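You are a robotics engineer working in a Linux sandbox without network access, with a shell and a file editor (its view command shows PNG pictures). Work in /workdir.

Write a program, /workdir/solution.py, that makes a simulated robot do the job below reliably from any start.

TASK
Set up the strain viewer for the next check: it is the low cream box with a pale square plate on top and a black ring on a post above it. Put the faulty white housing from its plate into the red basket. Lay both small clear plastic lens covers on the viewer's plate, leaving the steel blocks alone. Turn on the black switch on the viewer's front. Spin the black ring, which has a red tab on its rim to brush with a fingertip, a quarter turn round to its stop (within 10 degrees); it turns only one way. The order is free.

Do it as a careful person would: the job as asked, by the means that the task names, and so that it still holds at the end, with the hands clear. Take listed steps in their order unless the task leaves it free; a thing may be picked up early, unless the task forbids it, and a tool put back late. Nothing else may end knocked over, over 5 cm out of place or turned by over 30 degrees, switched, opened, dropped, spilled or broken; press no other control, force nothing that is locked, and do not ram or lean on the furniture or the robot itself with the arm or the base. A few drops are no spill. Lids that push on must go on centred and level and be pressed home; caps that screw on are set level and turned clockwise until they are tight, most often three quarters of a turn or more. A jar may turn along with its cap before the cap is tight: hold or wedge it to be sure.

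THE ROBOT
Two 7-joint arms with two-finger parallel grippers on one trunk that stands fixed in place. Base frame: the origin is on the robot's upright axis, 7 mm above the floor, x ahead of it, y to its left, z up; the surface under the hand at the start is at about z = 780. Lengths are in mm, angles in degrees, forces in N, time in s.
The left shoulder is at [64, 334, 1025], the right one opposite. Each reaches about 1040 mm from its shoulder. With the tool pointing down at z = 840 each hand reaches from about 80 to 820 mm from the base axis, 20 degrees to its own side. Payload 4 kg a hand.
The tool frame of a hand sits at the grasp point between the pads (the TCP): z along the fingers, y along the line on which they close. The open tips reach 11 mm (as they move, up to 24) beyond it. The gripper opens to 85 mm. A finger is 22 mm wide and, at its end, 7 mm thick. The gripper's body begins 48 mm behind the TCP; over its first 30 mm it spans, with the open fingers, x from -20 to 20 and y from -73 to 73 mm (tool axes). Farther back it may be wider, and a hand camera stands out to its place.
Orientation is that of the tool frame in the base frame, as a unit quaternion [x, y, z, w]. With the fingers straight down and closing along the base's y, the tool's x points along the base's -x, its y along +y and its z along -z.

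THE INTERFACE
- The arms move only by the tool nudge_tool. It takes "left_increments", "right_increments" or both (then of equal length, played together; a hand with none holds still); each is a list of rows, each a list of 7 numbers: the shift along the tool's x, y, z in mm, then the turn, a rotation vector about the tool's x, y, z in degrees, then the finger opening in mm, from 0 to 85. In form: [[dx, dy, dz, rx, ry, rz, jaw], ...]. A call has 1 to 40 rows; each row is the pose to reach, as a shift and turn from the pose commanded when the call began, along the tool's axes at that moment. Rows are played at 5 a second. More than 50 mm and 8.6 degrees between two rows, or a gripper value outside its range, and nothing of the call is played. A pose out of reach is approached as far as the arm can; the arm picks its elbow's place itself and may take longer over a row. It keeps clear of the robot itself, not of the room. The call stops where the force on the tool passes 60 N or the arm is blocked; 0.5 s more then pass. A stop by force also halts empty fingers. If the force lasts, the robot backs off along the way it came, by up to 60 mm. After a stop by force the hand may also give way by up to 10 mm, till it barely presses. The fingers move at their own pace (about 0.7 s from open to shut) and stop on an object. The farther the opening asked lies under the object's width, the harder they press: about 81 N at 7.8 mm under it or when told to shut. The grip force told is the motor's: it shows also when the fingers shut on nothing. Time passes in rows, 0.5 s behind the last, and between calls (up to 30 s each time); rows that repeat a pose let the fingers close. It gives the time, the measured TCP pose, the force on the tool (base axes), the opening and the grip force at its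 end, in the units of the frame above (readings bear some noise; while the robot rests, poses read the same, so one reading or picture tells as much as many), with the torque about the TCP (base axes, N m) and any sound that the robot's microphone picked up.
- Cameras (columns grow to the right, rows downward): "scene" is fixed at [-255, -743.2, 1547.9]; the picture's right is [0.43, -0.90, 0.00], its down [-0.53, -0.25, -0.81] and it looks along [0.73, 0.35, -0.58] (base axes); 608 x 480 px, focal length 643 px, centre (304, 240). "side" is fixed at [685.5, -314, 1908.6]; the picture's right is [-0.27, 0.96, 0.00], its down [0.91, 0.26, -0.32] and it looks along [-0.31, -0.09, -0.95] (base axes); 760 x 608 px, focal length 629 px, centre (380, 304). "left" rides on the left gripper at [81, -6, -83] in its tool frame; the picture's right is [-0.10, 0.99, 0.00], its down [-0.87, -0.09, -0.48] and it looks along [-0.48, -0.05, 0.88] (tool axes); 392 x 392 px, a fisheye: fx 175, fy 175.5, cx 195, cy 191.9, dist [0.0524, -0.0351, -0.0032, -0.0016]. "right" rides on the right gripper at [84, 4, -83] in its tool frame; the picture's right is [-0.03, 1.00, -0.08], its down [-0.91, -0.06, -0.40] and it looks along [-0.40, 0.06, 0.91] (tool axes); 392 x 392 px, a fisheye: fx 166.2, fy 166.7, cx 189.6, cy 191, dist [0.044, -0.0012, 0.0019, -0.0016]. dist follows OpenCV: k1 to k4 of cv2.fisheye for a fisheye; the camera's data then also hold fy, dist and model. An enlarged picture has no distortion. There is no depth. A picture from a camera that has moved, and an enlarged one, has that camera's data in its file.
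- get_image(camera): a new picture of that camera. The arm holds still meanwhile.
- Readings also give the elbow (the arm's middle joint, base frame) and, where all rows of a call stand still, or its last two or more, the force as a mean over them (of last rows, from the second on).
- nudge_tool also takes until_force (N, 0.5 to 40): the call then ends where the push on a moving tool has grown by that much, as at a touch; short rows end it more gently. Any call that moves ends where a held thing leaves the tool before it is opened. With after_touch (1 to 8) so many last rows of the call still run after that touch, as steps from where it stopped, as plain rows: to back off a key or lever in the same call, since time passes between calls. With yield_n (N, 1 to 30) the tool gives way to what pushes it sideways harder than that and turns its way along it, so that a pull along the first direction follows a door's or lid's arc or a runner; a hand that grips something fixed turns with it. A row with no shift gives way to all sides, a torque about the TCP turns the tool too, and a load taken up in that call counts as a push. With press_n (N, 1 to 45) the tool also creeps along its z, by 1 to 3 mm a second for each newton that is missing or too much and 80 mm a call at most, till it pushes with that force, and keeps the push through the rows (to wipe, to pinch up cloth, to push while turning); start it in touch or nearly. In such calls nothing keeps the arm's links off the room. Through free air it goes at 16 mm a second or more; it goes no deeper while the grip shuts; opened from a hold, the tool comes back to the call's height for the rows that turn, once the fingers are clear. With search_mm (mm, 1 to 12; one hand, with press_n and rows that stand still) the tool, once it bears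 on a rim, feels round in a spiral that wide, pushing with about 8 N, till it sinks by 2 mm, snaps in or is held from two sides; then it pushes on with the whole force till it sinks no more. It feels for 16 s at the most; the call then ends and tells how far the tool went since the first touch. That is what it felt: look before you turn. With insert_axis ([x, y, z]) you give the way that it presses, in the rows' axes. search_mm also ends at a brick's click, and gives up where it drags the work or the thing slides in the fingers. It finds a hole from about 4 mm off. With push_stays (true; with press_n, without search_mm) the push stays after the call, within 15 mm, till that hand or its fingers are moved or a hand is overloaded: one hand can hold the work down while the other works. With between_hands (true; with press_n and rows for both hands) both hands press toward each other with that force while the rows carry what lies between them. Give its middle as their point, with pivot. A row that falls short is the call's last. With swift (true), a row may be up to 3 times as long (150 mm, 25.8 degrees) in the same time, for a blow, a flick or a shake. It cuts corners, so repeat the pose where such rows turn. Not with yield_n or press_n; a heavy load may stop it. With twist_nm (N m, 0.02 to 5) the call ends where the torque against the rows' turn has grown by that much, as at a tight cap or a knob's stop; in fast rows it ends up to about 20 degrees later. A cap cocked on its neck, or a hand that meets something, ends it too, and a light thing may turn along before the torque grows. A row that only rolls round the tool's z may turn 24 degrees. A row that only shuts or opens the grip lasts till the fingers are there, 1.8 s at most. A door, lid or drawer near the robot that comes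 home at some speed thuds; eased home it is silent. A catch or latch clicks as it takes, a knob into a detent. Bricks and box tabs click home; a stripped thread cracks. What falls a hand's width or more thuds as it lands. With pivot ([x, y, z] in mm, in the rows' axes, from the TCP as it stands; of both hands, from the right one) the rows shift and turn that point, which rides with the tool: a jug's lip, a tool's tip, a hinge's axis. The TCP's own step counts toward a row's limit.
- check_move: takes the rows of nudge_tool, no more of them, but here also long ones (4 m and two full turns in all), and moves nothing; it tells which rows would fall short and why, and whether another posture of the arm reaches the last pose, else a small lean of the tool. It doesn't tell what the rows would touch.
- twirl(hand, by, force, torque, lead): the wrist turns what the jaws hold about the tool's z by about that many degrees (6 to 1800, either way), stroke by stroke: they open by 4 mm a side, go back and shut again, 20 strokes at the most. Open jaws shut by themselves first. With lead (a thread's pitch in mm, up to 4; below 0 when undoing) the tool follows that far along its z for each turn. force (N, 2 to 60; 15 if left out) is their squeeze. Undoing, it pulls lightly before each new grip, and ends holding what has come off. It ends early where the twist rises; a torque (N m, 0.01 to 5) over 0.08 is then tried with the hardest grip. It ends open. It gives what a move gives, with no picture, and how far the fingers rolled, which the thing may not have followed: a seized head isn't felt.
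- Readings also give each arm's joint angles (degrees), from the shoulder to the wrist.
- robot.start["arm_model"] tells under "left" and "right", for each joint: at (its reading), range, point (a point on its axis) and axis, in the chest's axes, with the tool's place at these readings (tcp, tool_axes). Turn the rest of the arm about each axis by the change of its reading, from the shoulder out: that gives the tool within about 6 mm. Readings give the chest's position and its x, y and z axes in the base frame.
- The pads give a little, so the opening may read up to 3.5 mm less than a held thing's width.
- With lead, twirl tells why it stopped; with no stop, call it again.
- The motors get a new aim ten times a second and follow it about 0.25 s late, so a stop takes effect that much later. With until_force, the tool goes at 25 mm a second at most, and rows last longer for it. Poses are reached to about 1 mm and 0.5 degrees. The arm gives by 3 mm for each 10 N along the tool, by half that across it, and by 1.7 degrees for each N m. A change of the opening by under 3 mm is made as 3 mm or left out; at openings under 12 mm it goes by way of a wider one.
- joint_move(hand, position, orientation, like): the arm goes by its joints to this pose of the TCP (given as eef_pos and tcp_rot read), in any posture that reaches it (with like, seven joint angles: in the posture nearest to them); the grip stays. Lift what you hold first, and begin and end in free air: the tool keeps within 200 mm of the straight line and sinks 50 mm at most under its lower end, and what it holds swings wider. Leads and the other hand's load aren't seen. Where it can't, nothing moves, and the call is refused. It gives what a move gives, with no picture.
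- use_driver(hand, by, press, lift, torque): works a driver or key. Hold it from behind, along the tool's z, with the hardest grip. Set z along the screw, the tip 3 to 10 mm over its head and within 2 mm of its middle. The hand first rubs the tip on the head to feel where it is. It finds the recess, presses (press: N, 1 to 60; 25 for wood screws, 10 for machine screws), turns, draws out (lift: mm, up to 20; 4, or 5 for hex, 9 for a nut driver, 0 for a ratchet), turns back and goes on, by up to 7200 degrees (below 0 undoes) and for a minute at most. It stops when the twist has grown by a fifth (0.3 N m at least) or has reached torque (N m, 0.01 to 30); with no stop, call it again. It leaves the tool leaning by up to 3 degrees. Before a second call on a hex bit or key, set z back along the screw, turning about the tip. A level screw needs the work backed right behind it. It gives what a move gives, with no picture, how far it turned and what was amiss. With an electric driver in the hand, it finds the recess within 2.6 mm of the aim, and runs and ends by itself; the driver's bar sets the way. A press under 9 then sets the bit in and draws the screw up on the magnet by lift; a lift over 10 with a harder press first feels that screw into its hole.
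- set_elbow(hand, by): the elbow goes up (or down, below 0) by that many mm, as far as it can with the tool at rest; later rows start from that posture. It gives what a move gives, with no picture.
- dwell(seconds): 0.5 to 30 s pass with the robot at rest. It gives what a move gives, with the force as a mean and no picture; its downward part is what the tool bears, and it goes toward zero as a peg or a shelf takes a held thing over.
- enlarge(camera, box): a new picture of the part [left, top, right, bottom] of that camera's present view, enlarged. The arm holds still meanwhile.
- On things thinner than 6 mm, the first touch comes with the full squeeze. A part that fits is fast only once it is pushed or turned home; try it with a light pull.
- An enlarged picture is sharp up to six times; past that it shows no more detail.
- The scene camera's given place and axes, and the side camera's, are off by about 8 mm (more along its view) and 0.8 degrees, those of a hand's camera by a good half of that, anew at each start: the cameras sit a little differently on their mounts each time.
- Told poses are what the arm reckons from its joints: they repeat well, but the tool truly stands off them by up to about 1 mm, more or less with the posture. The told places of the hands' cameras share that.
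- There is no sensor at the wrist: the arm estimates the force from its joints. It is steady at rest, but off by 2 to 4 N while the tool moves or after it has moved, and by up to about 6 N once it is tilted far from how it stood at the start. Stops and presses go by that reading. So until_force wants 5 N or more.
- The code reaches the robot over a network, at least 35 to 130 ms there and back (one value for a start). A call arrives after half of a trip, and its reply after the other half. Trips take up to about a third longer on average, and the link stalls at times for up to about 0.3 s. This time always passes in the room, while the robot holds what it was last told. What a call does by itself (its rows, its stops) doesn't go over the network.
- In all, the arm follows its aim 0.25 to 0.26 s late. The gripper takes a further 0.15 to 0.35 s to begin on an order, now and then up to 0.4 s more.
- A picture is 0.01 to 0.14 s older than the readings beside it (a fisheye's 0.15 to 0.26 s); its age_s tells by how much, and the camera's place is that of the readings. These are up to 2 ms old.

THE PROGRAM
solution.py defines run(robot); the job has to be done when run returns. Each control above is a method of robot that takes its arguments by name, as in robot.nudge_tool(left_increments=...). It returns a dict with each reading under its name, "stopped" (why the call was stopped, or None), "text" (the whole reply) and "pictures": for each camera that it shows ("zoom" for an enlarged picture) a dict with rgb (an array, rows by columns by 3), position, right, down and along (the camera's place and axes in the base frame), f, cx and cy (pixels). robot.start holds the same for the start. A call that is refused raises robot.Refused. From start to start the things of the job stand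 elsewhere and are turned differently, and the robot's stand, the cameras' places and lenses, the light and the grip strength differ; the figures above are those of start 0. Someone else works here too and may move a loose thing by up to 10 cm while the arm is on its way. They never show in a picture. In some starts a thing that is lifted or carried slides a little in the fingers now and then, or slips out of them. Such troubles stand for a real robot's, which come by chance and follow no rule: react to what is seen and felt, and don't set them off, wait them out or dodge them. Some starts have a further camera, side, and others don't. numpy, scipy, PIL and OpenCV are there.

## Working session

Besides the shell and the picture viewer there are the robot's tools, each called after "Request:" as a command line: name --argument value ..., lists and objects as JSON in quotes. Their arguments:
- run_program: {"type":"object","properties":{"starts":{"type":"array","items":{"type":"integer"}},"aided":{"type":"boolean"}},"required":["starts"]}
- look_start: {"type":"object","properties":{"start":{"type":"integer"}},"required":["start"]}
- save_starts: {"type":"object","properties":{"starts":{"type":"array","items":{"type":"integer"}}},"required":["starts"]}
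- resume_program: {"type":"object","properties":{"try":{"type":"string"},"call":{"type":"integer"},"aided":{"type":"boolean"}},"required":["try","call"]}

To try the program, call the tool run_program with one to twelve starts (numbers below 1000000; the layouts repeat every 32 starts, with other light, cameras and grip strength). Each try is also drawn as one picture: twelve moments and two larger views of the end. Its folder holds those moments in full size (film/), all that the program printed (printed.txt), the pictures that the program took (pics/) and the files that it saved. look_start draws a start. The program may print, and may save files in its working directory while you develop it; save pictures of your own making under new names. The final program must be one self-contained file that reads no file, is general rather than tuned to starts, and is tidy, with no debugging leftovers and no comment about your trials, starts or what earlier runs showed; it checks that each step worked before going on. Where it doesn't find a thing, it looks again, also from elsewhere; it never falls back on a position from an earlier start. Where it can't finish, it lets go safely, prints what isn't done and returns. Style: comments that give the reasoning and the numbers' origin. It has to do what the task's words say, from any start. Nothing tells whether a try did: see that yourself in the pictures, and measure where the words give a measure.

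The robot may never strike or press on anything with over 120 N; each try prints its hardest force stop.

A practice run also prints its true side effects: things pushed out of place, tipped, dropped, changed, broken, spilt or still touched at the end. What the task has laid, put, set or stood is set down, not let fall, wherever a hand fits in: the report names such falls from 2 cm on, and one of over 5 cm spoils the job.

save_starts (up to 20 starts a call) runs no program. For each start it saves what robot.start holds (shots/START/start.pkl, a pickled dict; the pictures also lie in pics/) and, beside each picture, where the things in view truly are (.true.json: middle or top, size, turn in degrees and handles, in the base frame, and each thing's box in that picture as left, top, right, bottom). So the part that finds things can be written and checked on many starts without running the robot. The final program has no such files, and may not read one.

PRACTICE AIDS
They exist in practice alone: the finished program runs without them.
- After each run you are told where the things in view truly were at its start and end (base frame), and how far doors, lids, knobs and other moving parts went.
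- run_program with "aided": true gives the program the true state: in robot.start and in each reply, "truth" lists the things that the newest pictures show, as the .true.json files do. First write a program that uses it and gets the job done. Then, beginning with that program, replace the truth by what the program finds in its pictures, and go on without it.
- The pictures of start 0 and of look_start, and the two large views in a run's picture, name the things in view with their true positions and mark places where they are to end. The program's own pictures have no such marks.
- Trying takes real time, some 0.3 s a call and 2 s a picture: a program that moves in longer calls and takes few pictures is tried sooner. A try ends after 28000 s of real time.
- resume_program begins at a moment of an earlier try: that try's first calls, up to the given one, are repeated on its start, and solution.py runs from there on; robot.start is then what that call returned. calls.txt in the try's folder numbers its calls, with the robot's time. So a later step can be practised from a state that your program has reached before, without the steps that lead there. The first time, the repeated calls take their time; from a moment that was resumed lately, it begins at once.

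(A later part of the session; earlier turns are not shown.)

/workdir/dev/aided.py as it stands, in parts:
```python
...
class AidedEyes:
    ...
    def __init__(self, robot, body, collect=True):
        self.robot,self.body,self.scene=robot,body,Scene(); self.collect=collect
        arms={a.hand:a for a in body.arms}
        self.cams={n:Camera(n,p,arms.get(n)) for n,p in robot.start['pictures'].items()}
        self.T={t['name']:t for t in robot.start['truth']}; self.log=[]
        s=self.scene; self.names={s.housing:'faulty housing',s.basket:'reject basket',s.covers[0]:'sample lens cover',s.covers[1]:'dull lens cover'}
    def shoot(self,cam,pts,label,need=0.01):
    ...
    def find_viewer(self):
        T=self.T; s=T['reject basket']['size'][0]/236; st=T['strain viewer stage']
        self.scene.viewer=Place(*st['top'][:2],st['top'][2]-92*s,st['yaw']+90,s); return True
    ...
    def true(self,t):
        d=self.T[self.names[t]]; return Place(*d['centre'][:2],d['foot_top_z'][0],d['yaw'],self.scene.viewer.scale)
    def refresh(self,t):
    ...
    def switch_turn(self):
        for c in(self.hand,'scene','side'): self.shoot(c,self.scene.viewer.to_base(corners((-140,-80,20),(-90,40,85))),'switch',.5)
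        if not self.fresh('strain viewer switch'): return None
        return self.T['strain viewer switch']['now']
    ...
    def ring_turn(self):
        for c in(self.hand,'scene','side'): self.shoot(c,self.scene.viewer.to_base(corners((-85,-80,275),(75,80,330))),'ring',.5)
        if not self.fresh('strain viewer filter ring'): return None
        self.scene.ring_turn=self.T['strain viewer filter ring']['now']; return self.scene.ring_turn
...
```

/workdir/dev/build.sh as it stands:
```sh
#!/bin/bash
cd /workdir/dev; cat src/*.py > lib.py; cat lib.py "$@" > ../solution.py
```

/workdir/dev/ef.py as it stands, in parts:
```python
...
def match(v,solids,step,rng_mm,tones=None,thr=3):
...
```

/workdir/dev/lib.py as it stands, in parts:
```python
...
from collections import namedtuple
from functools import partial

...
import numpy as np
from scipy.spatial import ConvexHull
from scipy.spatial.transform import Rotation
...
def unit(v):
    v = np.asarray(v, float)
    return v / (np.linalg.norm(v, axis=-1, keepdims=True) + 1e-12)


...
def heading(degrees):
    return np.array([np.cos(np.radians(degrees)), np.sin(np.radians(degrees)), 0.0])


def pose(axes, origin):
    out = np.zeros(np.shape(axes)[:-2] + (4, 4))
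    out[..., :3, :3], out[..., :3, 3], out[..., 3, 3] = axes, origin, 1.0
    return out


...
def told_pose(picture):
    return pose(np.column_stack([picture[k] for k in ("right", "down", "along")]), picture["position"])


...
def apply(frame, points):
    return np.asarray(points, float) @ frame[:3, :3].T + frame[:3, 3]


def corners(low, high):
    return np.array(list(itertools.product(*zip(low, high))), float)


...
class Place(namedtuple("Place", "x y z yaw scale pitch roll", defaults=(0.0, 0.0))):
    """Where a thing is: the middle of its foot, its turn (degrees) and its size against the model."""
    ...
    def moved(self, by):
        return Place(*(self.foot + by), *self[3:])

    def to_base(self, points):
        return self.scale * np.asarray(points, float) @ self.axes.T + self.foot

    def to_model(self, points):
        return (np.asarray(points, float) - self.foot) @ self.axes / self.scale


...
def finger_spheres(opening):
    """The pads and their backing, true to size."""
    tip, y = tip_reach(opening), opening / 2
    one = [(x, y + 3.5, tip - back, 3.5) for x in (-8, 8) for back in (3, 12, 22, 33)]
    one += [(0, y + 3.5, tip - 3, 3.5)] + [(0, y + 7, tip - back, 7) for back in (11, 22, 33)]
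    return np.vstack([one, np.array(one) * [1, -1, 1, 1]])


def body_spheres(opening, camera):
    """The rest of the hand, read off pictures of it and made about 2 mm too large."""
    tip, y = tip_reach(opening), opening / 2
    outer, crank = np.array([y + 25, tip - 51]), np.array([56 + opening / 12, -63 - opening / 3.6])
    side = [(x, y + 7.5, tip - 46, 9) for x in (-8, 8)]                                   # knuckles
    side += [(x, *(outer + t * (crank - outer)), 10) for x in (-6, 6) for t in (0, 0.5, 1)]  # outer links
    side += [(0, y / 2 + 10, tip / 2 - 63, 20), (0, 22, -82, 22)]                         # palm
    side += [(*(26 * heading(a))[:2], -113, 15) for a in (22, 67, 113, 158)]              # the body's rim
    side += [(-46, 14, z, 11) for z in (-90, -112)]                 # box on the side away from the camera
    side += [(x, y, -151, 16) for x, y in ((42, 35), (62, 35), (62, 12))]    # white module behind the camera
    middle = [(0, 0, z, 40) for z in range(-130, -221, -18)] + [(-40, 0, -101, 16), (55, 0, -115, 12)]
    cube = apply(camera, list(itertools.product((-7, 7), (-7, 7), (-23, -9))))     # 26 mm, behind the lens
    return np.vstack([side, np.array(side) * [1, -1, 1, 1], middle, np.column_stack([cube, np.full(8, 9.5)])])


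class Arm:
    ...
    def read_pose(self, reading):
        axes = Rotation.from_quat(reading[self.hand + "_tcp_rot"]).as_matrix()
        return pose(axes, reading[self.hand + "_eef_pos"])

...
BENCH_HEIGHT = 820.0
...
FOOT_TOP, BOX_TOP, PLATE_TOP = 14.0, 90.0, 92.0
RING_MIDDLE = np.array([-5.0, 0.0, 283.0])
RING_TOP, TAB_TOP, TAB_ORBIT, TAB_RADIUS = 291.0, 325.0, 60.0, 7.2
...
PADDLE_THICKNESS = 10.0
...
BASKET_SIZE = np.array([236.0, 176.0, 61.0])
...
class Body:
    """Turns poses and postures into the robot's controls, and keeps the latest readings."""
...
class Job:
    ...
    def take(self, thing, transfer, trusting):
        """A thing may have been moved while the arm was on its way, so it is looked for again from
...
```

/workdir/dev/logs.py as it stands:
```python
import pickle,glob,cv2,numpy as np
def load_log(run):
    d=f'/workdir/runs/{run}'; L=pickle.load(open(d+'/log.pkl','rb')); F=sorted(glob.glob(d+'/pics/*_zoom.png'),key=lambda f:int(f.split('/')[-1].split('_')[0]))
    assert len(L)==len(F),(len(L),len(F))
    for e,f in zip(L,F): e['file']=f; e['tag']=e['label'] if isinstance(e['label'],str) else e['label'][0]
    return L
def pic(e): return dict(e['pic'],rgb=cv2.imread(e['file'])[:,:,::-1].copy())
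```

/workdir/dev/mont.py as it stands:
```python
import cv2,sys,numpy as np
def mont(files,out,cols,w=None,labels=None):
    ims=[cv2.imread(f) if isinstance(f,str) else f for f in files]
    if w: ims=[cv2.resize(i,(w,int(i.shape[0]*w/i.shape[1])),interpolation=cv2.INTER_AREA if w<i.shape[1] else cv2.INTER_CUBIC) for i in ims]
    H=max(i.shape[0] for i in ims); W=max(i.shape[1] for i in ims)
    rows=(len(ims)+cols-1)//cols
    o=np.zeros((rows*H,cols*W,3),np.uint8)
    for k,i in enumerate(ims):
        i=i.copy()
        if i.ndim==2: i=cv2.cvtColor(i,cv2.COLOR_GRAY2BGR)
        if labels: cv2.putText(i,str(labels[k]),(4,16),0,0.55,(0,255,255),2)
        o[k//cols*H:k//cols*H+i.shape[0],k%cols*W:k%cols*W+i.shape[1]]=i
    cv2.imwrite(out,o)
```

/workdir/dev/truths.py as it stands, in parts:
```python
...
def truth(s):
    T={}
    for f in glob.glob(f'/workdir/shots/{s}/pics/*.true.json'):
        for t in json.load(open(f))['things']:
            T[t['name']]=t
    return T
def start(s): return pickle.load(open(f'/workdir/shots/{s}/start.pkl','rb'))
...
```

```bash
cd /workdir/dev; cat > src/35_looks.py <<'E'
# ----------------------------------------------------------------------------------------------
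# How things look. White and clear parts on a pale bench have no colour to go by under changing
# light, but their edges are sharp; so each thing is a few convex solids whose edges are sought.
# ----------------------------------------------------------------------------------------------

PALE, DARK, RED = (0, 0), (1, 0), (0, 1)
# The least bend, in degrees, at which an edge inside the outline shows. Black parts show none.
CRISP, ROUND, BLACK = 35, 80, 180


class Shape:
    """solids: pairs of corner points and one of the bends above. marks: pairs of points and their tone."""

    def __init__(self, solids, marks=()):
        self.solids, self.planes, ends, faces, creases = solids, [], [], [], []
        for points, bend in solids:
            hull = ConvexHull(points)
            self.planes.append(np.unique(hull.equations.round(4), axis=0))
            for (face, corner), other in np.ndenumerate(hull.neighbors):
                cos = hull.equations[face, :3] @ hull.equations[other, :3]
                if face < other and cos < 0.9995:
                    ends.append(hull.points[np.delete(hull.simplices[face], corner)])
                    faces.append(hull.equations[[face, other]])
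                    creases.append(cos < np.cos(np.radians(bend)))
        self.ends, self.faces, self.creases = np.array(ends), np.array(faces), np.array(creases)
        self.marks = np.array([(*point, *tone) for points, tone in marks for point in points]).reshape(-1, 5)
        self.points = np.vstack([points for points, _ in solids])
        self.size = np.ptp(self.points, axis=0)

    def hides(self, eye, points):
        """Whether the ray from each point to the eye goes more than 0.2 mm deep through a solid."""
        hidden = np.zeros(len(points), bool)
        for planes in self.planes:
            outside, rate = points @ planes[:, :3].T + planes[:, 3] + 0.2, (eye - points) @ planes[:, :3].T + 1e-9
            crossing = -outside / rate
            hidden |= np.where(rate < 0, crossing, 0).max(1, initial=0) < np.where(rate > 0, crossing, 1).min(1, initial=1)
        return hidden

    def edges(self, eye, count):
        """Up to count points spread over the edges that show from the eye, and the piece of edge at each."""
        facing = self.faces[..., :3] @ eye + self.faces[..., 3] > 0
        first, last = self.ends[(facing.sum(1) == 1) | (facing.all(1) & self.creases)].transpose(1, 0, 2)
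        lengths = np.cumsum([0, *np.linalg.norm(last - first, axis=1)])
        at = (np.arange(count) + 0.5) * lengths[-1] / count
        edge = np.searchsorted(lengths, at) - 1
        ways = unit(last - first)[edge]
        points = first[edge] + ways * (at - lengths[edge])[:, None]
        shown = ~self.hides(eye, points)
        return points[shown], ways[shown] * lengths[-1] / count

    def lying(self, pitch, roll):
        """The same thing on another face, with the middle of its foot at the origin again."""
        axes = Place(0, 0, 0, 0, 1, pitch, roll).axes
        points = self.points @ axes.T
        foot = points.min(0) + np.ptp(points, axis=0) * [0.5, 0.5, 0]
        return Shape([(part @ axes.T - foot, bend) for part, bend in self.solids])


def slab(outline, *heights):
    return np.array([(x, y, z) for x, y in outline for z in heights], float)


def disc(x, y, radius, sides=16):
    return [(x, y) + radius * heading(angle)[:2] for angle in np.arange(sides) * 360 / sides]


def rounded(half_x, half_y, radius):
    return [p for sx in (-1, 1) for sy in (-1, 1) for p in disc(sx * (half_x - radius), sy * (half_y - radius), radius)]


def chamfered(low, high, by):
    return np.vstack([corners(low + inset, high - inset) for inset in by * (1 - np.eye(3))])


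TAB = slab(disc(-TAB_ORBIT, 0, TAB_RADIUS), RING_TOP, TAB_TOP)
PADDLE = chamfered((-20, -PADDLE_THICKNESS / 2, -15), (0, PADDLE_THICKNESS / 2, 15), 2)
COLLAR = slab(disc(0, 0, 10.7), 0, 8)[:, [2, 0, 1]]

TAB_SHAPE = Shape([(TAB, ROUND)], [(slab(disc(-TAB_ORBIT, 0, 3, 3), 297, 308, 319), RED)])    # about the ring's axis
SWITCH_SHAPE = Shape([(PADDLE, BLACK), (COLLAR, BLACK)], [(corners((-14, -1, -9), (-6, 1, 9)), DARK)])    # about its hub
VIEWER_SHAPE = Shape(
    [(corners((-70, -70, BOX_TOP), (70, 70, PLATE_TOP)), CRISP),
     (chamfered((-100, -100, FOOT_TOP), (100, 100, BOX_TOP), 8), CRISP),
     (chamfered((-120, -120, 0), (160, 120, FOOT_TOP), 3), CRISP),
     (slab(disc(125, 0, 9), FOOT_TOP, 299), ROUND),
     (chamfered((65, -12, 275), (135, 12, 290), 3), BLACK),
     (np.vstack([slab(disc(0, 0, 66.8, 12), -4, 4), slab(disc(0, 0, 60, 12), -8, 8)]) + RING_MIDDLE, BLACK),
     *((slab(disc(x, y, 7.5), FOOT_TOP, 19), BLACK) for x in (-104, 144) for y in (-104, 104))],
    [(slab(disc(0, 0, 48, 8), 0) + RING_MIDDLE, DARK), (slab(disc(0, 0, 80, 6), BOX_TOP), PALE)])

BASKET_SHAPE = Shape(
    [(corners((-118, -88, 55), (118, 88, BASKET_SIZE[2])), CRISP),
     (np.vstack([corners((-100, -70, 0), (100, 70, 0)), corners((-111, -81, 56), (111, 81, 56))]), BLACK)],
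    [(slab(itertools.product((-80, -30, 30, 80), (-45, 0, 45)), 30), RED)])

COVER_SHAPE = Shape([(slab(rounded(26, 17, 8), 0, 13), ROUND), (slab(rounded(24.5, 15.5, 6), 12, 15.5), ROUND)])

HOUSING_SHAPE = Shape(
    [(slab([(-33, -23.5), (-33, 23.5), (18, 23.5), (29.5, 14), (33.5, 1), (32, -12), (24.5, -23.5)], 0, 3), ROUND),
     (slab([(-33.5, 0), (-33.5, 20), (-10, 20), (2, 17.5), (12, 11), (18, 3), (18, 0)], 21.5, 24)[:, [0, 2, 1]], ROUND),
     (slab([(-33.5, 0), (-33.5, 20), (0, 20), (10, 17), (19, 11), (24.5, 3), (24.5, 0)], -24, -21.5)[:, [0, 2, 1]], ROUND),
     (corners((-33.5, -22, 0), (-31, 22, 20)), ROUND),
     (corners((1, -22, 2), (3, 22, 12)), ROUND)])


E
cat > src/60_camera.py <<'E'
# ----------------------------------------------------------------------------------------------
# Cameras. All looking is done in enlarged pictures: they are sharper and have no distortion.
# ----------------------------------------------------------------------------------------------


class Camera:
    def __init__(self, name, picture, arm=None):
        self.name, self.arm, self.told = name, arm, told_pose(picture)
        self.size = np.array(picture["rgb"].shape[1::-1])
        self.focal = np.array([picture["f"], picture.get("fy", picture["f"])])
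        self.centre = np.array([picture["cx"], picture["cy"]])
        self.fisheye = picture["dist"] if picture.get("model") == "fisheye" else None
        # How it truly sits against its told place (mm and degrees in its own axes), and the stated size of that.
        self.error = np.zeros(6)
        self.slack = np.array([8, 8, 14, 0.8, 0.8, 0.8]) * (0.5 if arm else 1)

    def corrected(self, told):
        return told @ pose(Rotation.from_rotvec(self.error[3:], degrees=True).as_matrix(), self.error[:3])

    def now(self, reading):
        return self.corrected(self.arm.read_pose(reading) @ self.arm.camera if self.arm else self.told)

    def pixels(self, slopes):
        """Where rays with these slopes against the camera's axis lie in the whole picture."""
        if self.fisheye is not None:
            angle = np.arctan(np.linalg.norm(slopes, axis=-1, keepdims=True))
            slopes = unit(slopes) * angle * np.polyval([*self.fisheye[::-1], 1], angle ** 2)
        return self.centre + self.focal * slopes

    def box(self, reading, points):
        """The part of the picture to enlarge for these points, or None if they are out of view. Beyond
        a slope of 1.6 an enlarged picture is too stretched to be of use; past six times nothing is gained."""
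        local = apply(np.linalg.inv(self.now(reading)), points)
        slopes = np.clip(local[:, :2] / np.maximum(local[:, 2:], 1), -1.6, 1.6)
        pixels = np.clip(self.pixels(slopes), 0, self.size)
        if local[:, 2].max() < 30 or np.ptp(slopes, axis=0).min() < 0.01 or np.ptp(pixels, axis=0).min() < 6:
            return None
        # A fisheye's box is widened till it holds its own straightened corners, so the innermost ones count.
        frame = self.pixels(corners(slopes.min(0), slopes.max(0))).reshape(2, 2, 2)
        low = np.clip([frame[0, :, 0].max(), frame[:, 0, 1].max()], 0, self.size)
        high = np.clip([frame[1, :, 0].min(), frame[:, 1, 1].min()], 0, self.size)
        half = np.maximum(high - low, self.size / 8) / 2
        middle = np.clip((low + high) / 2, half, self.size - half)
        return np.round([*(middle - half), *(middle + half)]).astype(int).tolist()


def blur(image, sigma):
    return cv2.GaussianBlur(image, (0, 0), sigma)


class View:
    """A picture without distortion. robot: spheres round the robot's parts as they stood.
    screens: pairs of a shape and its place that may hide what is sought."""

    def __init__(self, camera, picture, robot, screens=()):
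        self.camera, self.told, self.robot, self.screens = camera, told_pose(picture), robot, screens
        self.lens = np.array([[picture["f"], 0, picture["cx"] - 0.5], [0, picture["f"], picture["cy"] - 0.5], [0, 0, 1]])
        self.rgb = picture["rgb"].astype(np.float32)
        self.size = np.array(self.rgb.shape[1::-1])
        self.fields = {}

    @property
    def eye(self):
        return apply(self.told, self.camera.error[:3])

    def rays(self, points):
        """Pixels times depth, and depth."""
        return apply(np.linalg.inv(self.camera.corrected(self.told)), points) @ self.lens.T

    def pixels(self, points):
        rays = self.rays(points)
        return rays[..., :2] / np.maximum(rays[..., 2:], 1)

    def per_mm(self, points):
        return self.lens[0, 0] / max(np.median(self.rays(points)[:, 2]), 30)

    def shows(self, points):
        pixels = self.pixels(points)
        shown = ((pixels > 2) & (pixels < self.size - 3)).all(1) & (self.rays(points)[:, 2] > 20)
        to_robot, radii = self.robot[:, :3] - self.eye, self.robot[:, 3]
        along, distance = unit(points - self.eye) @ to_robot.T, np.linalg.norm(points - self.eye, axis=1)
        shown &= ~((along > radii) & (along < distance[:, None]) & ((to_robot ** 2).sum(1) - along ** 2 < radii ** 2)).any(1)
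        for shape, place in self.screens:
            shown &= ~shape.hides(place.to_model(self.eye), place.to_model(points))
        return shown

    def read(self, image, points, shifts):
        """The image's values at each point (columns) after each shift (rows)."""
        rays = self.rays(points).astype(np.float32).T[:, None]
        rays = rays + (self.rays(shifts) - self.rays(np.zeros(3))).astype(np.float32).T[:, :, None]
        u, v = rays[:2] / np.maximum(rays[2], 1) + 0.5
        width, height = self.size.tolist()
        at = np.clip(v, 0, height - 1).astype(np.int32) * width + np.clip(u, 0, width - 1).astype(np.int32)
        return image.reshape(width * height, *image.shape[2:]).take(at, axis=0)

    @cached_property
    def tones(self):
        """How dark and how red each pixel is, from 0 to 1. Black parts have under 0.35 of the bench's
        brightness. In red ones red exceeds the other colours by over 0.5 of itself; a colour cast gives 0.2."""
        rgb = blur(self.rgb, 0.8)
        brightness = rgb.max(2)
        red = np.clip(((rgb[..., 0] - rgb[..., 1:].max(2)) / (rgb[..., 0] + 12) - 0.25) / 0.15, 0, 1)
        dark = np.clip((0.55 - brightness / (np.percentile(brightness, 80) + 1)) / 0.2, 0, 1)
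        return np.pad(np.dstack([dark * (1 - red), red])[1:-1, 1:-1], ((1, 1), (1, 1), (0, 0)), constant_values=0.15)

    def edge_field(self, sigma):
        """For each pixel a complex number: its phase is twice the direction across the edge, its size
        goes to 1 on any edge that stands out of the grain, however faint. Soft shading is taken off."""
        sigma = 1.26 ** round(np.log(max(sigma, 0.8)) / np.log(1.26))
        if sigma not in self.fields:
            sharp = blur(self.rgb, sigma) - 0.85 * blur(self.rgb, 3 * sigma)
            slope = cv2.Sobel(sharp, -1, 1, 0) + 1j * cv2.Sobel(sharp, -1, 0, 1)
            energy = (np.abs(slope) ** 2).sum(2)
            grain = np.percentile(energy[::4, ::4], 35) + (0.2 / sigma) ** 2
            field = (slope ** 2).sum(2) / (np.maximum(energy, blur(energy, 1.5 * sigma)) + 4 * grain)
            self.fields[sigma] = np.pad(field[1:-1, 1:-1], 1).astype(np.complex64)
        return self.fields[sigma]

    def edge_evidence(self, points, pieces, shifts, grain):
        """After each shift, the sum over the pieces of edge of 1 where the picture has such an edge,
        -1 where it has one across it, and 0 where it has none. Clutter thus counts for nothing.
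        grain is the blur in mm; it sets how exactly the edges have to lie."""
        way = unit(self.pixels(points + pieces) - self.pixels(points)) @ [1, 1j]
        field = self.edge_field(grain * self.per_mm(points))
        return -(self.read(field, points, shifts) @ np.conj(way ** 2).astype(np.complex64)).real

    def nearest_edges(self, points, pieces, reach):
        """Look up to reach mm across each piece of edge. Returns where an edge is, the direction across
        it (mm per pixel) and whether there is one. Averaging along the piece brings out faint edges."""
        pixels, per_mm = self.pixels(points), self.per_mm(points)
        along = self.pixels(points + pieces) - pixels
        across = unit(along[:, ::-1] * [1, -1])
        reach = max(reach * per_mm, 2)
        steps = np.arange(-reach - 3, reach + 3, 0.5)
        strips = (pixels[:, None, None] + along[:, None, None] * np.linspace(-0.5, 0.5, 7)[:, None, None]
                  + across[:, None, None] * steps[:, None]).astype(np.float32)
        colours = cv2.remap(self.rgb, strips.reshape(len(points), -1, 2), None, cv2.INTER_LINEAR,
                            borderMode=cv2.BORDER_REPLICATE).reshape(len(points), 7, -1, 3).mean(1)
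        slope = np.linalg.norm(gaussian_filter1d(colours, 2, axis=1, order=1), axis=2)
        grain = np.percentile(slope, 25) + 0.02
        before, peak, after, steps = slope[:, :-2], slope[:, 1:-1], slope[:, 2:], steps[1:-1]
        merit = (peak > before) & (peak >= after) & (peak > 2 * grain) & (np.abs(steps) <= reach)
        merit = merit * peak / (peak + 6 * grain) * np.exp(-0.7 * (steps / reach) ** 2)
        best = np.arange(len(points)), merit.argmax(1)
        offset = steps[best[1]] + 0.25 * (after - before)[best] / np.maximum((2 * peak - before - after)[best], 1e-6)
        return pixels + across * offset[:, None], across / per_mm, merit[best] > 0


E
cat > src/65_match.py <<'E'
# ----------------------------------------------------------------------------------------------
# Matching shapes to pictures: a coarse sweep over places, then an exact fit, then a verdict.
# ----------------------------------------------------------------------------------------------

Match = namedtuple("Match", "score shape place")
NO_SHIFT = np.zeros((1, 3))


def grid(low, high, step):
    return np.stack(np.meshgrid(*(np.arange(a, b + 1e-6, step) for a, b in zip(low, high))), -1).reshape(-1, len(low))


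def outline(view, shape, place, count):
    points, pieces = shape.edges(place.to_model(view.eye), count)
    return place.to_base(points), place.scale * pieces @ place.axes.T


def tone_match(view, shape, place, shifts):
    """From 0 to 1, for each shift (rows) and each of the shape's marks."""
    tones = view.read(view.tones, place.to_base(shape.marks[:, :3]), shifts)
    return 1 - np.abs(tones - shape.marks[:, 3:].astype(np.float32)).max(2)


def sweep(view, shape, place, shifts, grain, count=70):
    """How well the shape matches after each shift from the place. Edges are only read where the tones fit."""
    score = np.ones(len(shifts))
    if len(shape.marks):
        score = np.maximum(tone_match(view, shape, place, shifts).mean(1) - 0.6, 0) / 0.4
    if score.any():
        points, pieces = outline(view, shape, place, count)
        score[score > 0] *= view.edge_evidence(points, pieces, shifts[score > 0], grain) / len(points)
    return score


def best_matches(view, guesses, shifts, grain, most, apart):
    """The best few among the guesses (shape and place) after any shift, no two of them close together."""
    scores = np.array([sweep(view, shape, place, shifts, grain) for shape, place in guesses])
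    which, scores, matches = scores.argmax(0), scores.max(0), []
    while len(matches) < most and scores.max() > 0:
        i = scores.argmax()
        shape, place = guesses[which[i]]
        matches.append(Match(scores[i], shape, place.moved(shifts[i])))
        scores[np.linalg.norm(shifts - shifts[i], axis=1) < apart] = 0
    return matches


def ranked(matches):
    return sorted(matches, key=lambda match: -match.score)


def verdict(view, shape, place, grain):
    """The match over what isn't hidden. If less than half is in view, the rest of that half counts as missing."""
    points, pieces = outline(view, shape, place, 300)
    shown = view.shows(points)
    if not shown.any():
        return 0.0
    score = view.edge_evidence(points[shown], pieces[shown], NO_SHIFT, grain)[0] / max(shown.sum(), len(shown) / 2)
    if len(shape.marks):
        shown = view.shows(place.to_base(shape.marks[:, :3]))
        score *= (tone_match(view, shape, place, NO_SHIFT)[0] * shown).sum() / max(shown.sum(), 1)
    return score


def sightings(views, shape, place, reach):
    """For each view: points of the shape, where they are seen, and the direction in which that counts."""
    found = []
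    for view in views:
        points, pieces = outline(view, shape, place, int(60 + 1.5 * shape.size.max()))
        shown = view.shows(points)
        if shown.any():
            pixels, across, seen = view.nearest_edges(points[shown], pieces[shown], reach)
            found.append((view, place.to_model(points[shown][seen]), pixels[seen], across[seen]))
    return found


def adjust(found, place, expected, slack, noise, cameras=()):
    """The place that best explains the sightings; the cameras' errors are adjusted with it. slack tells,
    for each of a place's numbers, how far it may be from the expected one. Sightings that are off by
    more than noise (mm) count less and less."""
    usual = np.concatenate([expected, np.zeros(6 * len(cameras))])
    slack = np.concatenate([slack, *(camera.slack for camera in cameras)]) + 1e-9
    values = np.concatenate([place, *(camera.error for camera in cameras)])

    def misfits(numbers):
        for camera, error in zip(cameras, numbers[7:].reshape(-1, 6)):
            camera.error = error
        return np.concatenate([[], *(((view.pixels(Place(*numbers[:7]).to_base(points)) - pixels) * across).sum(1)
                                     for view, points, pixels, across in found)]) / noise

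    misfit, off, step = misfits(values), (values - usual) / slack, np.zeros(len(values))
    effect = np.column_stack([misfits(values + change) - misfit for change in np.diag(slack / 100)]) * 100
    for _ in range(8):
        # Neighbouring points on an edge err together, so some six of them count as one.
        weighted = effect.T / (1 + (misfit + effect @ step) ** 2) ** 1.5 / 6
        step = -np.linalg.solve(weighted @ effect + np.eye(len(values)), weighted @ misfit + off)
    misfits(values + slack * step)
    return Place(*(values + slack * step)[:7])


def fit(views, shape, expected, slack, reach):
    """Draw the shape on to the pictures' edges, looking for them ever closer by."""
    place = expected
    for reach in np.geomspace(reach, 1.0, 5):
        place = adjust(sightings(views, shape, place, reach), place, expected, slack, reach / 2.5)
    return place


E
python3 - <<'E'
def sub(f,a,b):
    s=open(f).read(); assert a in s,(f,a); open(f,'w').write(s.replace(a,b))
sub('src/10_base.py','from functools import partial','from functools import cached_property, partial')
sub('src/10_base.py','from scipy.spatial import ConvexHull','from scipy.ndimage import gaussian_filter1d\nfrom scipy.spatial import ConvexHull')
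E
cat > sub.py <<'E'
def sub(f,a,b):
    s=open(f).read(); assert s.count(a)==1,(f,s.count(a),a); open(f,'w').write(s.replace(a,b))
def between(f,a,b,new):
    s=open(f).read(); i=s.index(a); j=s.index(b,i) if b else len(s); open(f,'w').write(s[:i]+new+s[j:])
E
cat > vt.py <<'E'
"""vision test helpers"""
import sys,time,json,glob,os,pickle
from truths import truth,start
from logs import load_log,pic
from mont import mont
exec(open('lib.py').read())
RUNS=['007_start%d'%i for i in range(1,7)]+['013_start%d'%i for i in (7,25,27,22,33,37,8,9,15,21,29,32)]
def true_viewer(T):
    s=T['reject basket']['size'][0]/236; st=T['strain viewer stage']
    return Place(*st['top'][:2],st['top'][2]-92*s,st['yaw']+90,s)
def true_place(T,n):
    d=T[n]; return Place(*d['centre'][:2],d['foot_top_z'][0],d['yaw'],true_viewer(T).scale)
class R0:
    def __init__(s,n): s.start=start(n)
def rig(n):
    body=Body(R0(n)); arms={a.hand:a for a in body.arms}
    return body,{k:Camera(k,p,arms.get(k)) for k,p in body.reading['pictures'].items()}
def robot_spheres(body,reading):
    return np.vstack([a.outline(reading,np.vstack([finger_spheres(w:=min(reading[a.hand+'_width'],85)),body_spheres(w,a.camera)])) for a in body.arms])
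def draw(v,pairs,size=None,text=None):
    im=np.ascontiguousarray(v.rgb[:,:,::-1].astype(np.uint8)); k=size/im.shape[1] if size else 1
    im=cv2.resize(im,None,fx=k,fy=k,interpolation=cv2.INTER_AREA if k<1 else cv2.INTER_CUBIC)
    for (sh,p),c in zip(pairs,[(0,255,0),(255,0,255),(255,128,0),(0,0,255)]*9):
        P,_=outline(v,sh,p,int(80+sh.size.max()*1.5)); ok=v.shows(P)
        for u,o in zip((v.pixels(P)+.5)*k,ok):
            if abs(u).max()<5000: cv2.circle(im,(int(u[0]),int(u[1])),1 if o else 0,c,-1)
    if text: cv2.putText(im,text,(3,14),0,.5,(0,0,255),2)
    return im
def wrap(a,p=360): return (a+p/2)%p-p/2
def pmap(f,L):
    import multiprocessing as mp
    cv2.setNumThreads(1)
    with mp.get_context('fork').Pool(2) as p:
        for r in p.imap(f,L): yield r
np.set_printoptions(precision=2,suppress=True,linewidth=200)
E
cat > v1.py <<'E'
from vt import *
def coarse(view):
    M=[]
    shifts=grid((-150,-150,0),(150,150,0),10)
    for scale in np.linspace(.93,1.07,5):
        for cell in grid((-600,-900,0),(900,900,0),300):
            if not 200<np.linalg.norm(cell)<1150: continue
            p=Place(*cell[:2],BENCH_HEIGHT*scale,0,scale)
            sh=shifts[tone_match(view,VIEWER_SHAPE,p,shifts).mean(1)>.7]
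            if len(sh): M+=best_matches(view,[(VIEWER_SHAPE,p._replace(yaw=y)) for y in range(0,360,10)],sh,4,1,50)
    return ranked(M)
def one(n):
    body,cams=rig(n); v=View(cams[CAM],body.reading['pictures'][CAM],robot_spheres(body,body.reading)); tv=true_viewer(truth(n)); t0=time.time()
    M=coarse(v); t1=time.time()-t0
    good=[i for i,m in enumerate(M) if np.linalg.norm(m.place.foot-tv.foot)<90 and abs(wrap(m.place.yaw-tv.yaw))<12]
    bad=[m for i,m in enumerate(M) if i not in good]
    return n,round(t1,1),len(M),good[:1],[round(M[i].score,2) for i in good[:1]],round(bad[0].score,2),np.round(bad[0].place.foot-tv.foot),wrap(bad[0].place.yaw-tv.yaw)
CAM=sys.argv[1]
for r in pmap(one,range(40)): print(*r)
E
./build.sh aided.py; export OMP_NUM_THREADS=1 OPENBLAS_NUM_THREADS=1; time python3 v1.py scene | sed 's/np.float64//g'
```

```text
0 2.0 45 [0] [np.float32(0.39)] 0.26 [-87. -32.  40.] 3.0
1 1.9 51 [] [] 0.36 [ 25.  69. -64.] -12.0
2 2.5 52 [] [] 0.44 [ -9. -38. -20.] 12.0
3 1.6 40 [0] [np.float32(0.37)] 0.29 [-47. -39. -80.] 175.0
4 3.5 87 [0] [np.float32(0.41)] 0.38 [ 10.  39. -38.] -12.0
5 2.2 55 [0] [np.float32(0.39)] 0.28 [-19.  -2.  19.] 94.0
6 2.8 65 [0] [np.float32(0.49)] 0.44 [ 61. -65. -40.] 4.0
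7 2.4 62 [0] [np.float32(0.32)] 0.3 [-13. -46.  40.] 96.0
8 2.1 41 [0] [np.float32(0.61)] 0.35 [-19. -97. -60.] -89.0
9 2.2 52 [0] [np.float32(0.4)] 0.32 [-33.  15. -59.] -175.0
10 1.9 37 [0] [np.float32(0.49)] 0.45 [-4.  2. 24.] -91.0
11 1.1 27 [0] [np.float32(0.34)] 0.27 [-78.  23.  40.] 87.0
12 0.9 20 [0] [np.float32(0.34)] 0.32 [-52. -13.  31.] 106.0
13 1.3 27 [0] [np.float32(0.4)] 0.24 [-101.  -27.   69.] 2.0
14 1.8 45 [0] [np.float32(0.38)] 0.29 [-34. -27.  35.] -175.0
15 2.7 64 [0] [np.float32(0.37)] 0.35 [-38.  45. -38.] -166.0
16 1.9 43 [0] [np.float32(0.42)] 0.31 [-24. -46. -21.] -91.0
17 1.5 33 [0] [np.float32(0.38)] 0.25 [-23. -12.  15.] -172.0
18 1.8 50 [0] [np.float32(0.49)] 0.27 [-66. -31.  57.] 9.0
19 3.3 75 [0] [np.float32(0.36)] 0.21 [-778.  858.   -5.] -147.0
20 2.8 76 [1] [np.float32(0.45)] 0.46 [ -2. -25.  25.] 92.0
21 2.2 65 [0] [np.float32(0.3)] 0.2 [ 13.  -5. -23.] 88.0
22 3.4 93 [0] [np.float32(0.2)] 0.17 [ 53.  66. -62.] -98.0
23 2.3 59 [0] [np.float32(0.42)] 0.17 [ 53. -85.  54.] -7.0
24 2.5 69 [0] [np.float32(0.44)] 0.25 [-4. 12.  7.] 83.0
25 3.4 84 [0] [np.float32(0.34)] 0.21 [-137. 1174.   63.] 114.0
26 2.0 50 [1] [np.float32(0.19)] 0.19 [ 22. 605.   3.] 0.0
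27 1.7 39 [0] [np.float32(0.34)] 0.29 [-3. 32. 12.] 99.0
28 2.2 61 [0] [np.float32(0.43)] 0.37 [ 9. -2. -0.] 96.0
29 2.4 65 [1] [np.float32(0.23)] 0.25 [-1. 25. -5.] 94.0
30 3.6 76 [0] [np.float32(0.33)] 0.18 [320. 885.  24.] 37.0
31 2.5 56 [0] [np.float32(0.41)] 0.21 [ 412. 1253.  -23.] 61.0
32 1.5 33 [0] [np.float32(0.41)] 0.36 [-47. -12.  11.] 93.0
33 2.4 59 [] [] 0.44 [ 5. -1. -7.] -92.0
34 4.1 92 [0] [np.float32(0.43)] 0.38 [ -29. -128.  -49.] 12.0
35 1.5 35 [0] [np.float32(0.18)] 0.12 [-537. -569.   35.] -75.0
36 2.9 83 [0] [np.float32(0.5)] 0.38 [   0. -151.  -96.] -92.0
37 2.7 68 [0] [np.float32(0.39)] 0.23 [-9. -2. 19.] 84.0
38 1.8 49 [0] [np.float32(0.35)] 0.28 [-9. -5. 17.] 84.0
39 2.1 54 [0] [np.float32(0.48)] 0.36 [17. 24. 11.] -84.0
real	0m46.855s
user	1m30.412s
sys	0m0.501s
```

```bash
cd /workdir/dev; python3 - <<'E'
from sub import *
sub('src/35_looks.py','[(slab(disc(0, 0, 48, 8), 0) + RING_MIDDLE, DARK), (slab(disc(0, 0, 80, 6), BOX_TOP), PALE)])',
'''[(slab(disc(0, 0, 48, 7), 0) + RING_MIDDLE, DARK), (slab([(85, 0), (98, 0), (111, 0)], 283), DARK),
     (slab(disc(0, 0, 80, 8), BOX_TOP), PALE)])''')
from truths import *
print({(truth(s)['strain viewer filter ring']['now'],truth(s)['strain viewer switch']['now']) for s in range(40)})
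E
cat > v1.py <<'E'
from vt import *
def coarse(view,cells,step):
    M=[]
    shifts=grid((-150,-150,0),(150,150,0),step)
    for scale,cell in itertools.product(np.linspace(.925,1.075,60//step),cells):
        p=Place(*cell[:2],BENCH_HEIGHT*scale,0,scale)
        sh=shifts[tone_match(view,VIEWER_SHAPE,p,shifts).mean(1)>.62]
        for q in range(0,360,90) if len(sh) else ():
            M+=best_matches(view,[(VIEWER_SHAPE,p._replace(yaw=q+y)) for y in range(0,90,step)],sh,.4*step,1,50)
    return ranked(M)
def one(n):
    body,cams=rig(n); v=View(cams[CAM],body.reading['pictures'][CAM],robot_spheres(body,body.reading)); tv=true_viewer(truth(n)); t0=time.time()
    M=coarse(v,[c for c in grid((-600,-900),(900,900),300) if 200<np.linalg.norm(c)<1150],10); t1=time.time()-t0
    M2=coarse(v,[M[0].place.foot],5)
    F=[]
    for m in M2[:10]:
        p=fit([v],m.shape,m.place,(30,30,20,5,.02,1,1),5); F.append(Match(verdict(v,m.shape,p,1),m.shape,p))
    F=ranked(F); ok=lambda m:np.linalg.norm(m.place.foot-tv.foot)<90 and abs(wrap(m.place.yaw-tv.yaw))<12
    p=F[0].place
    return f"{n} {t1:.1f} {time.time()-t0:.1f} {ok(F[0])} {F[0].score:.2f} wrong {max([m.score for m in F if not ok(m)]+[0]):.2f} {np.round(p.to_base([0,0,150])-tv.to_base([0,0,150]))} {wrap(p.yaw-tv.yaw):.1f} {p.scale-tv.scale:.3f} z-820s {p.z-820*p.scale:.0f} | {M[0].score:.2f} far {max([m.score for m in M if np.linalg.norm(m.place.foot-tv.foot)>250]+[0]):.2f}"
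CAM=sys.argv[1]
for r in pmap(one,range(40)): print(r)
E
./build.sh aided.py; export OMP_NUM_THREADS=1 OPENBLAS_NUM_THREADS=1; time python3 v1.py scene
```

```text
{(0.0, 0.0)}
0 2.8 4.5 True 0.70 wrong 0.00 [ 1. -5. -3.] -0.4 -0.009 z-820s 1 | 0.40 far 0.21
1 2.5 5.1 True 0.62 wrong 0.24 [-1. 16. -0.] 1.2 -0.001 z-820s 3 | 0.40 far 0.11
2 3.3 7.4 True 0.61 wrong 0.33 [-12. -15.   5.] -0.9 0.003 z-820s 2 | 0.46 far 0.17
3 1.8 3.7 True 0.55 wrong 0.13 [-7. 15.  7.] -0.8 0.000 z-820s 2 | 0.38 far 0.12
4 4.1 7.2 True 0.71 wrong 0.43 [22.  6.  3.] -0.7 0.009 z-820s -3 | 0.44 far 0.26
5 2.7 4.7 True 0.57 wrong 0.28 [-12.  -5.   5.] 1.2 0.002 z-820s -3 | 0.43 far 0.18
6 3.4 8.0 True 0.61 wrong 0.40 [38. -4.  9.] 1.0 -0.000 z-820s 8 | 0.49 far 0.24
7 3.0 5.2 True 0.51 wrong 0.00 [-25. -10. -23.] 0.8 -0.024 z-820s -1 | 0.35 far 0.14
8 2.8 7.2 True 0.62 wrong 0.36 [ -1. -11.   2.] 0.1 0.001 z-820s 1 | 0.47 far 0.18
9 2.8 5.0 True 0.57 wrong 0.23 [-17. -10.  -4.] 0.2 -0.004 z-820s -0 | 0.35 far 0.19
10 2.4 6.8 True 0.63 wrong 0.36 [ -3. -24.   9.] 0.3 0.013 z-820s 1 | 0.53 far 0.13
11 1.6 3.0 True 0.34 wrong 0.00 [-31.  17.  -1.] -1.7 -0.002 z-820s -0 | 0.35 far 0.13
12 1.3 2.8 True 0.59 wrong 0.16 [ -3. -10. -10.] -0.4 -0.011 z-820s -0 | 0.39 far 0.09
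13 1.6 3.4 True 0.61 wrong 0.00 [-26. -18.   7.] -1.3 -0.003 z-820s 0 | 0.44 far 0.18
14 2.3 3.7 True 0.69 wrong 0.33 [-13.  -0.   4.] 0.3 0.004 z-820s -2 | 0.36 far 0.10
15 3.6 6.4 True 0.50 wrong 0.26 [ 2. 11.  1.] -0.9 0.003 z-820s -1 | 0.39 far 0.24
16 2.4 6.9 True 0.54 wrong 0.00 [ -6. -13.  -6.] -0.1 0.005 z-820s -2 | 0.52 far 0.11
17 2.0 3.4 True 0.67 wrong 0.29 [14. -9.  3.] 0.1 -0.006 z-820s -1 | 0.40 far 0.24
18 2.6 4.0 True 0.62 wrong 0.00 [ -4.   2. -16.] 1.4 -0.007 z-820s -2 | 0.45 far 0.17
19 4.0 5.8 True 0.71 wrong 0.42 [ 3. -8.  1.] 0.4 0.002 z-820s -1 | 0.36 far 0.21
20 3.1 5.5 True 0.65 wrong 0.45 [-12.  12.  -4.] -0.2 0.004 z-820s -0 | 0.47 far 0.18
21 2.9 4.5 True 0.32 wrong 0.17 [ -1. -18.  -0.] 2.2 -0.003 z-820s -1 | 0.29 far 0.13
22 5.0 6.3 True 0.45 wrong 0.20 [-4. -1.  1.] 0.5 -0.000 z-820s 0 | 0.29 far 0.13
23 3.5 5.9 True 0.63 wrong 0.26 [26. -9. -4.] -0.5 0.006 z-820s -0 | 0.43 far 0.14
24 3.4 5.2 True 0.69 wrong 0.32 [ 0. 14. -1.] -0.3 0.002 z-820s -0 | 0.41 far 0.12
25 4.4 10.2 False 0.20 wrong 0.20 [ -43. 1051.   32.] 86.9 0.030 z-820s 4 | 0.22 far 0.22
26 3.1 4.5 True 0.40 wrong 0.13 [ -2. -10.   7.] -0.4 0.005 z-820s 2 | 0.27 far 0.16
27 2.7 5.4 True 0.51 wrong 0.22 [-6. 12. -0.] -0.5 0.006 z-820s 2 | 0.38 far 0.11
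28 3.4 5.9 True 0.57 wrong 0.24 [13.  1. -7.] -0.9 0.004 z-820s -2 | 0.37 far 0.11
29 3.6 5.6 True 0.30 wrong 0.22 [5. 5. 1.] 3.4 0.012 z-820s -0 | 0.30 far 0.19
30 5.1 6.5 True 0.40 wrong 0.16 [ 5. 12. -0.] -2.4 -0.003 z-820s -1 | 0.34 far 0.17
31 3.4 4.9 True 0.57 wrong 0.00 [-19.  10.  -8.] 0.4 -0.016 z-820s 0 | 0.39 far 0.23
32 2.2 4.1 True 0.64 wrong 0.26 [-21.  -5.  -9.] 0.2 -0.014 z-820s -1 | 0.45 far 0.18
33 2.8 5.2 True 0.56 wrong 0.17 [-0.  9.  1.] -0.5 0.002 z-820s 0 | 0.43 far 0.25
34 4.9 8.6 True 0.57 wrong 0.35 [-17. -59.  13.] -1.0 0.012 z-820s 2 | 0.45 far 0.34
35 2.0 2.9 True 0.41 wrong 0.20 [ 6. 23. -1.] 0.1 -0.002 z-820s -4 | 0.24 far 0.16
36 3.8 6.9 True 0.56 wrong 0.29 [ -1. -10.   5.] 0.1 0.006 z-820s 2 | 0.56 far 0.19
37 3.1 5.2 True 0.61 wrong 0.38 [-4.  0.  6.] 0.3 0.000 z-820s 0 | 0.38 far 0.13
38 2.1 3.7 True 0.61 wrong 0.00 [-19.  -2.   2.] 1.5 0.000 z-820s 1 | 0.38 far 0.16
39 2.6 5.4 True 0.57 wrong 0.34 [18.  3.  4.] -0.4 0.001 z-820s 2 | 0.42 far 0.18
real	1m50.787s
user	3m34.338s
sys	0m0.668s
```

```bash
cd /workdir/dev; python3 - <<'E'
from vt import *
mont([start(n)['pictures']['scene']['rgb'][:,:,::-1] for n in (25,29,21,11,26,30)],'m1.png',3,480,[25,29,21,11,26,30])
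E
```

```text
(no output)
```

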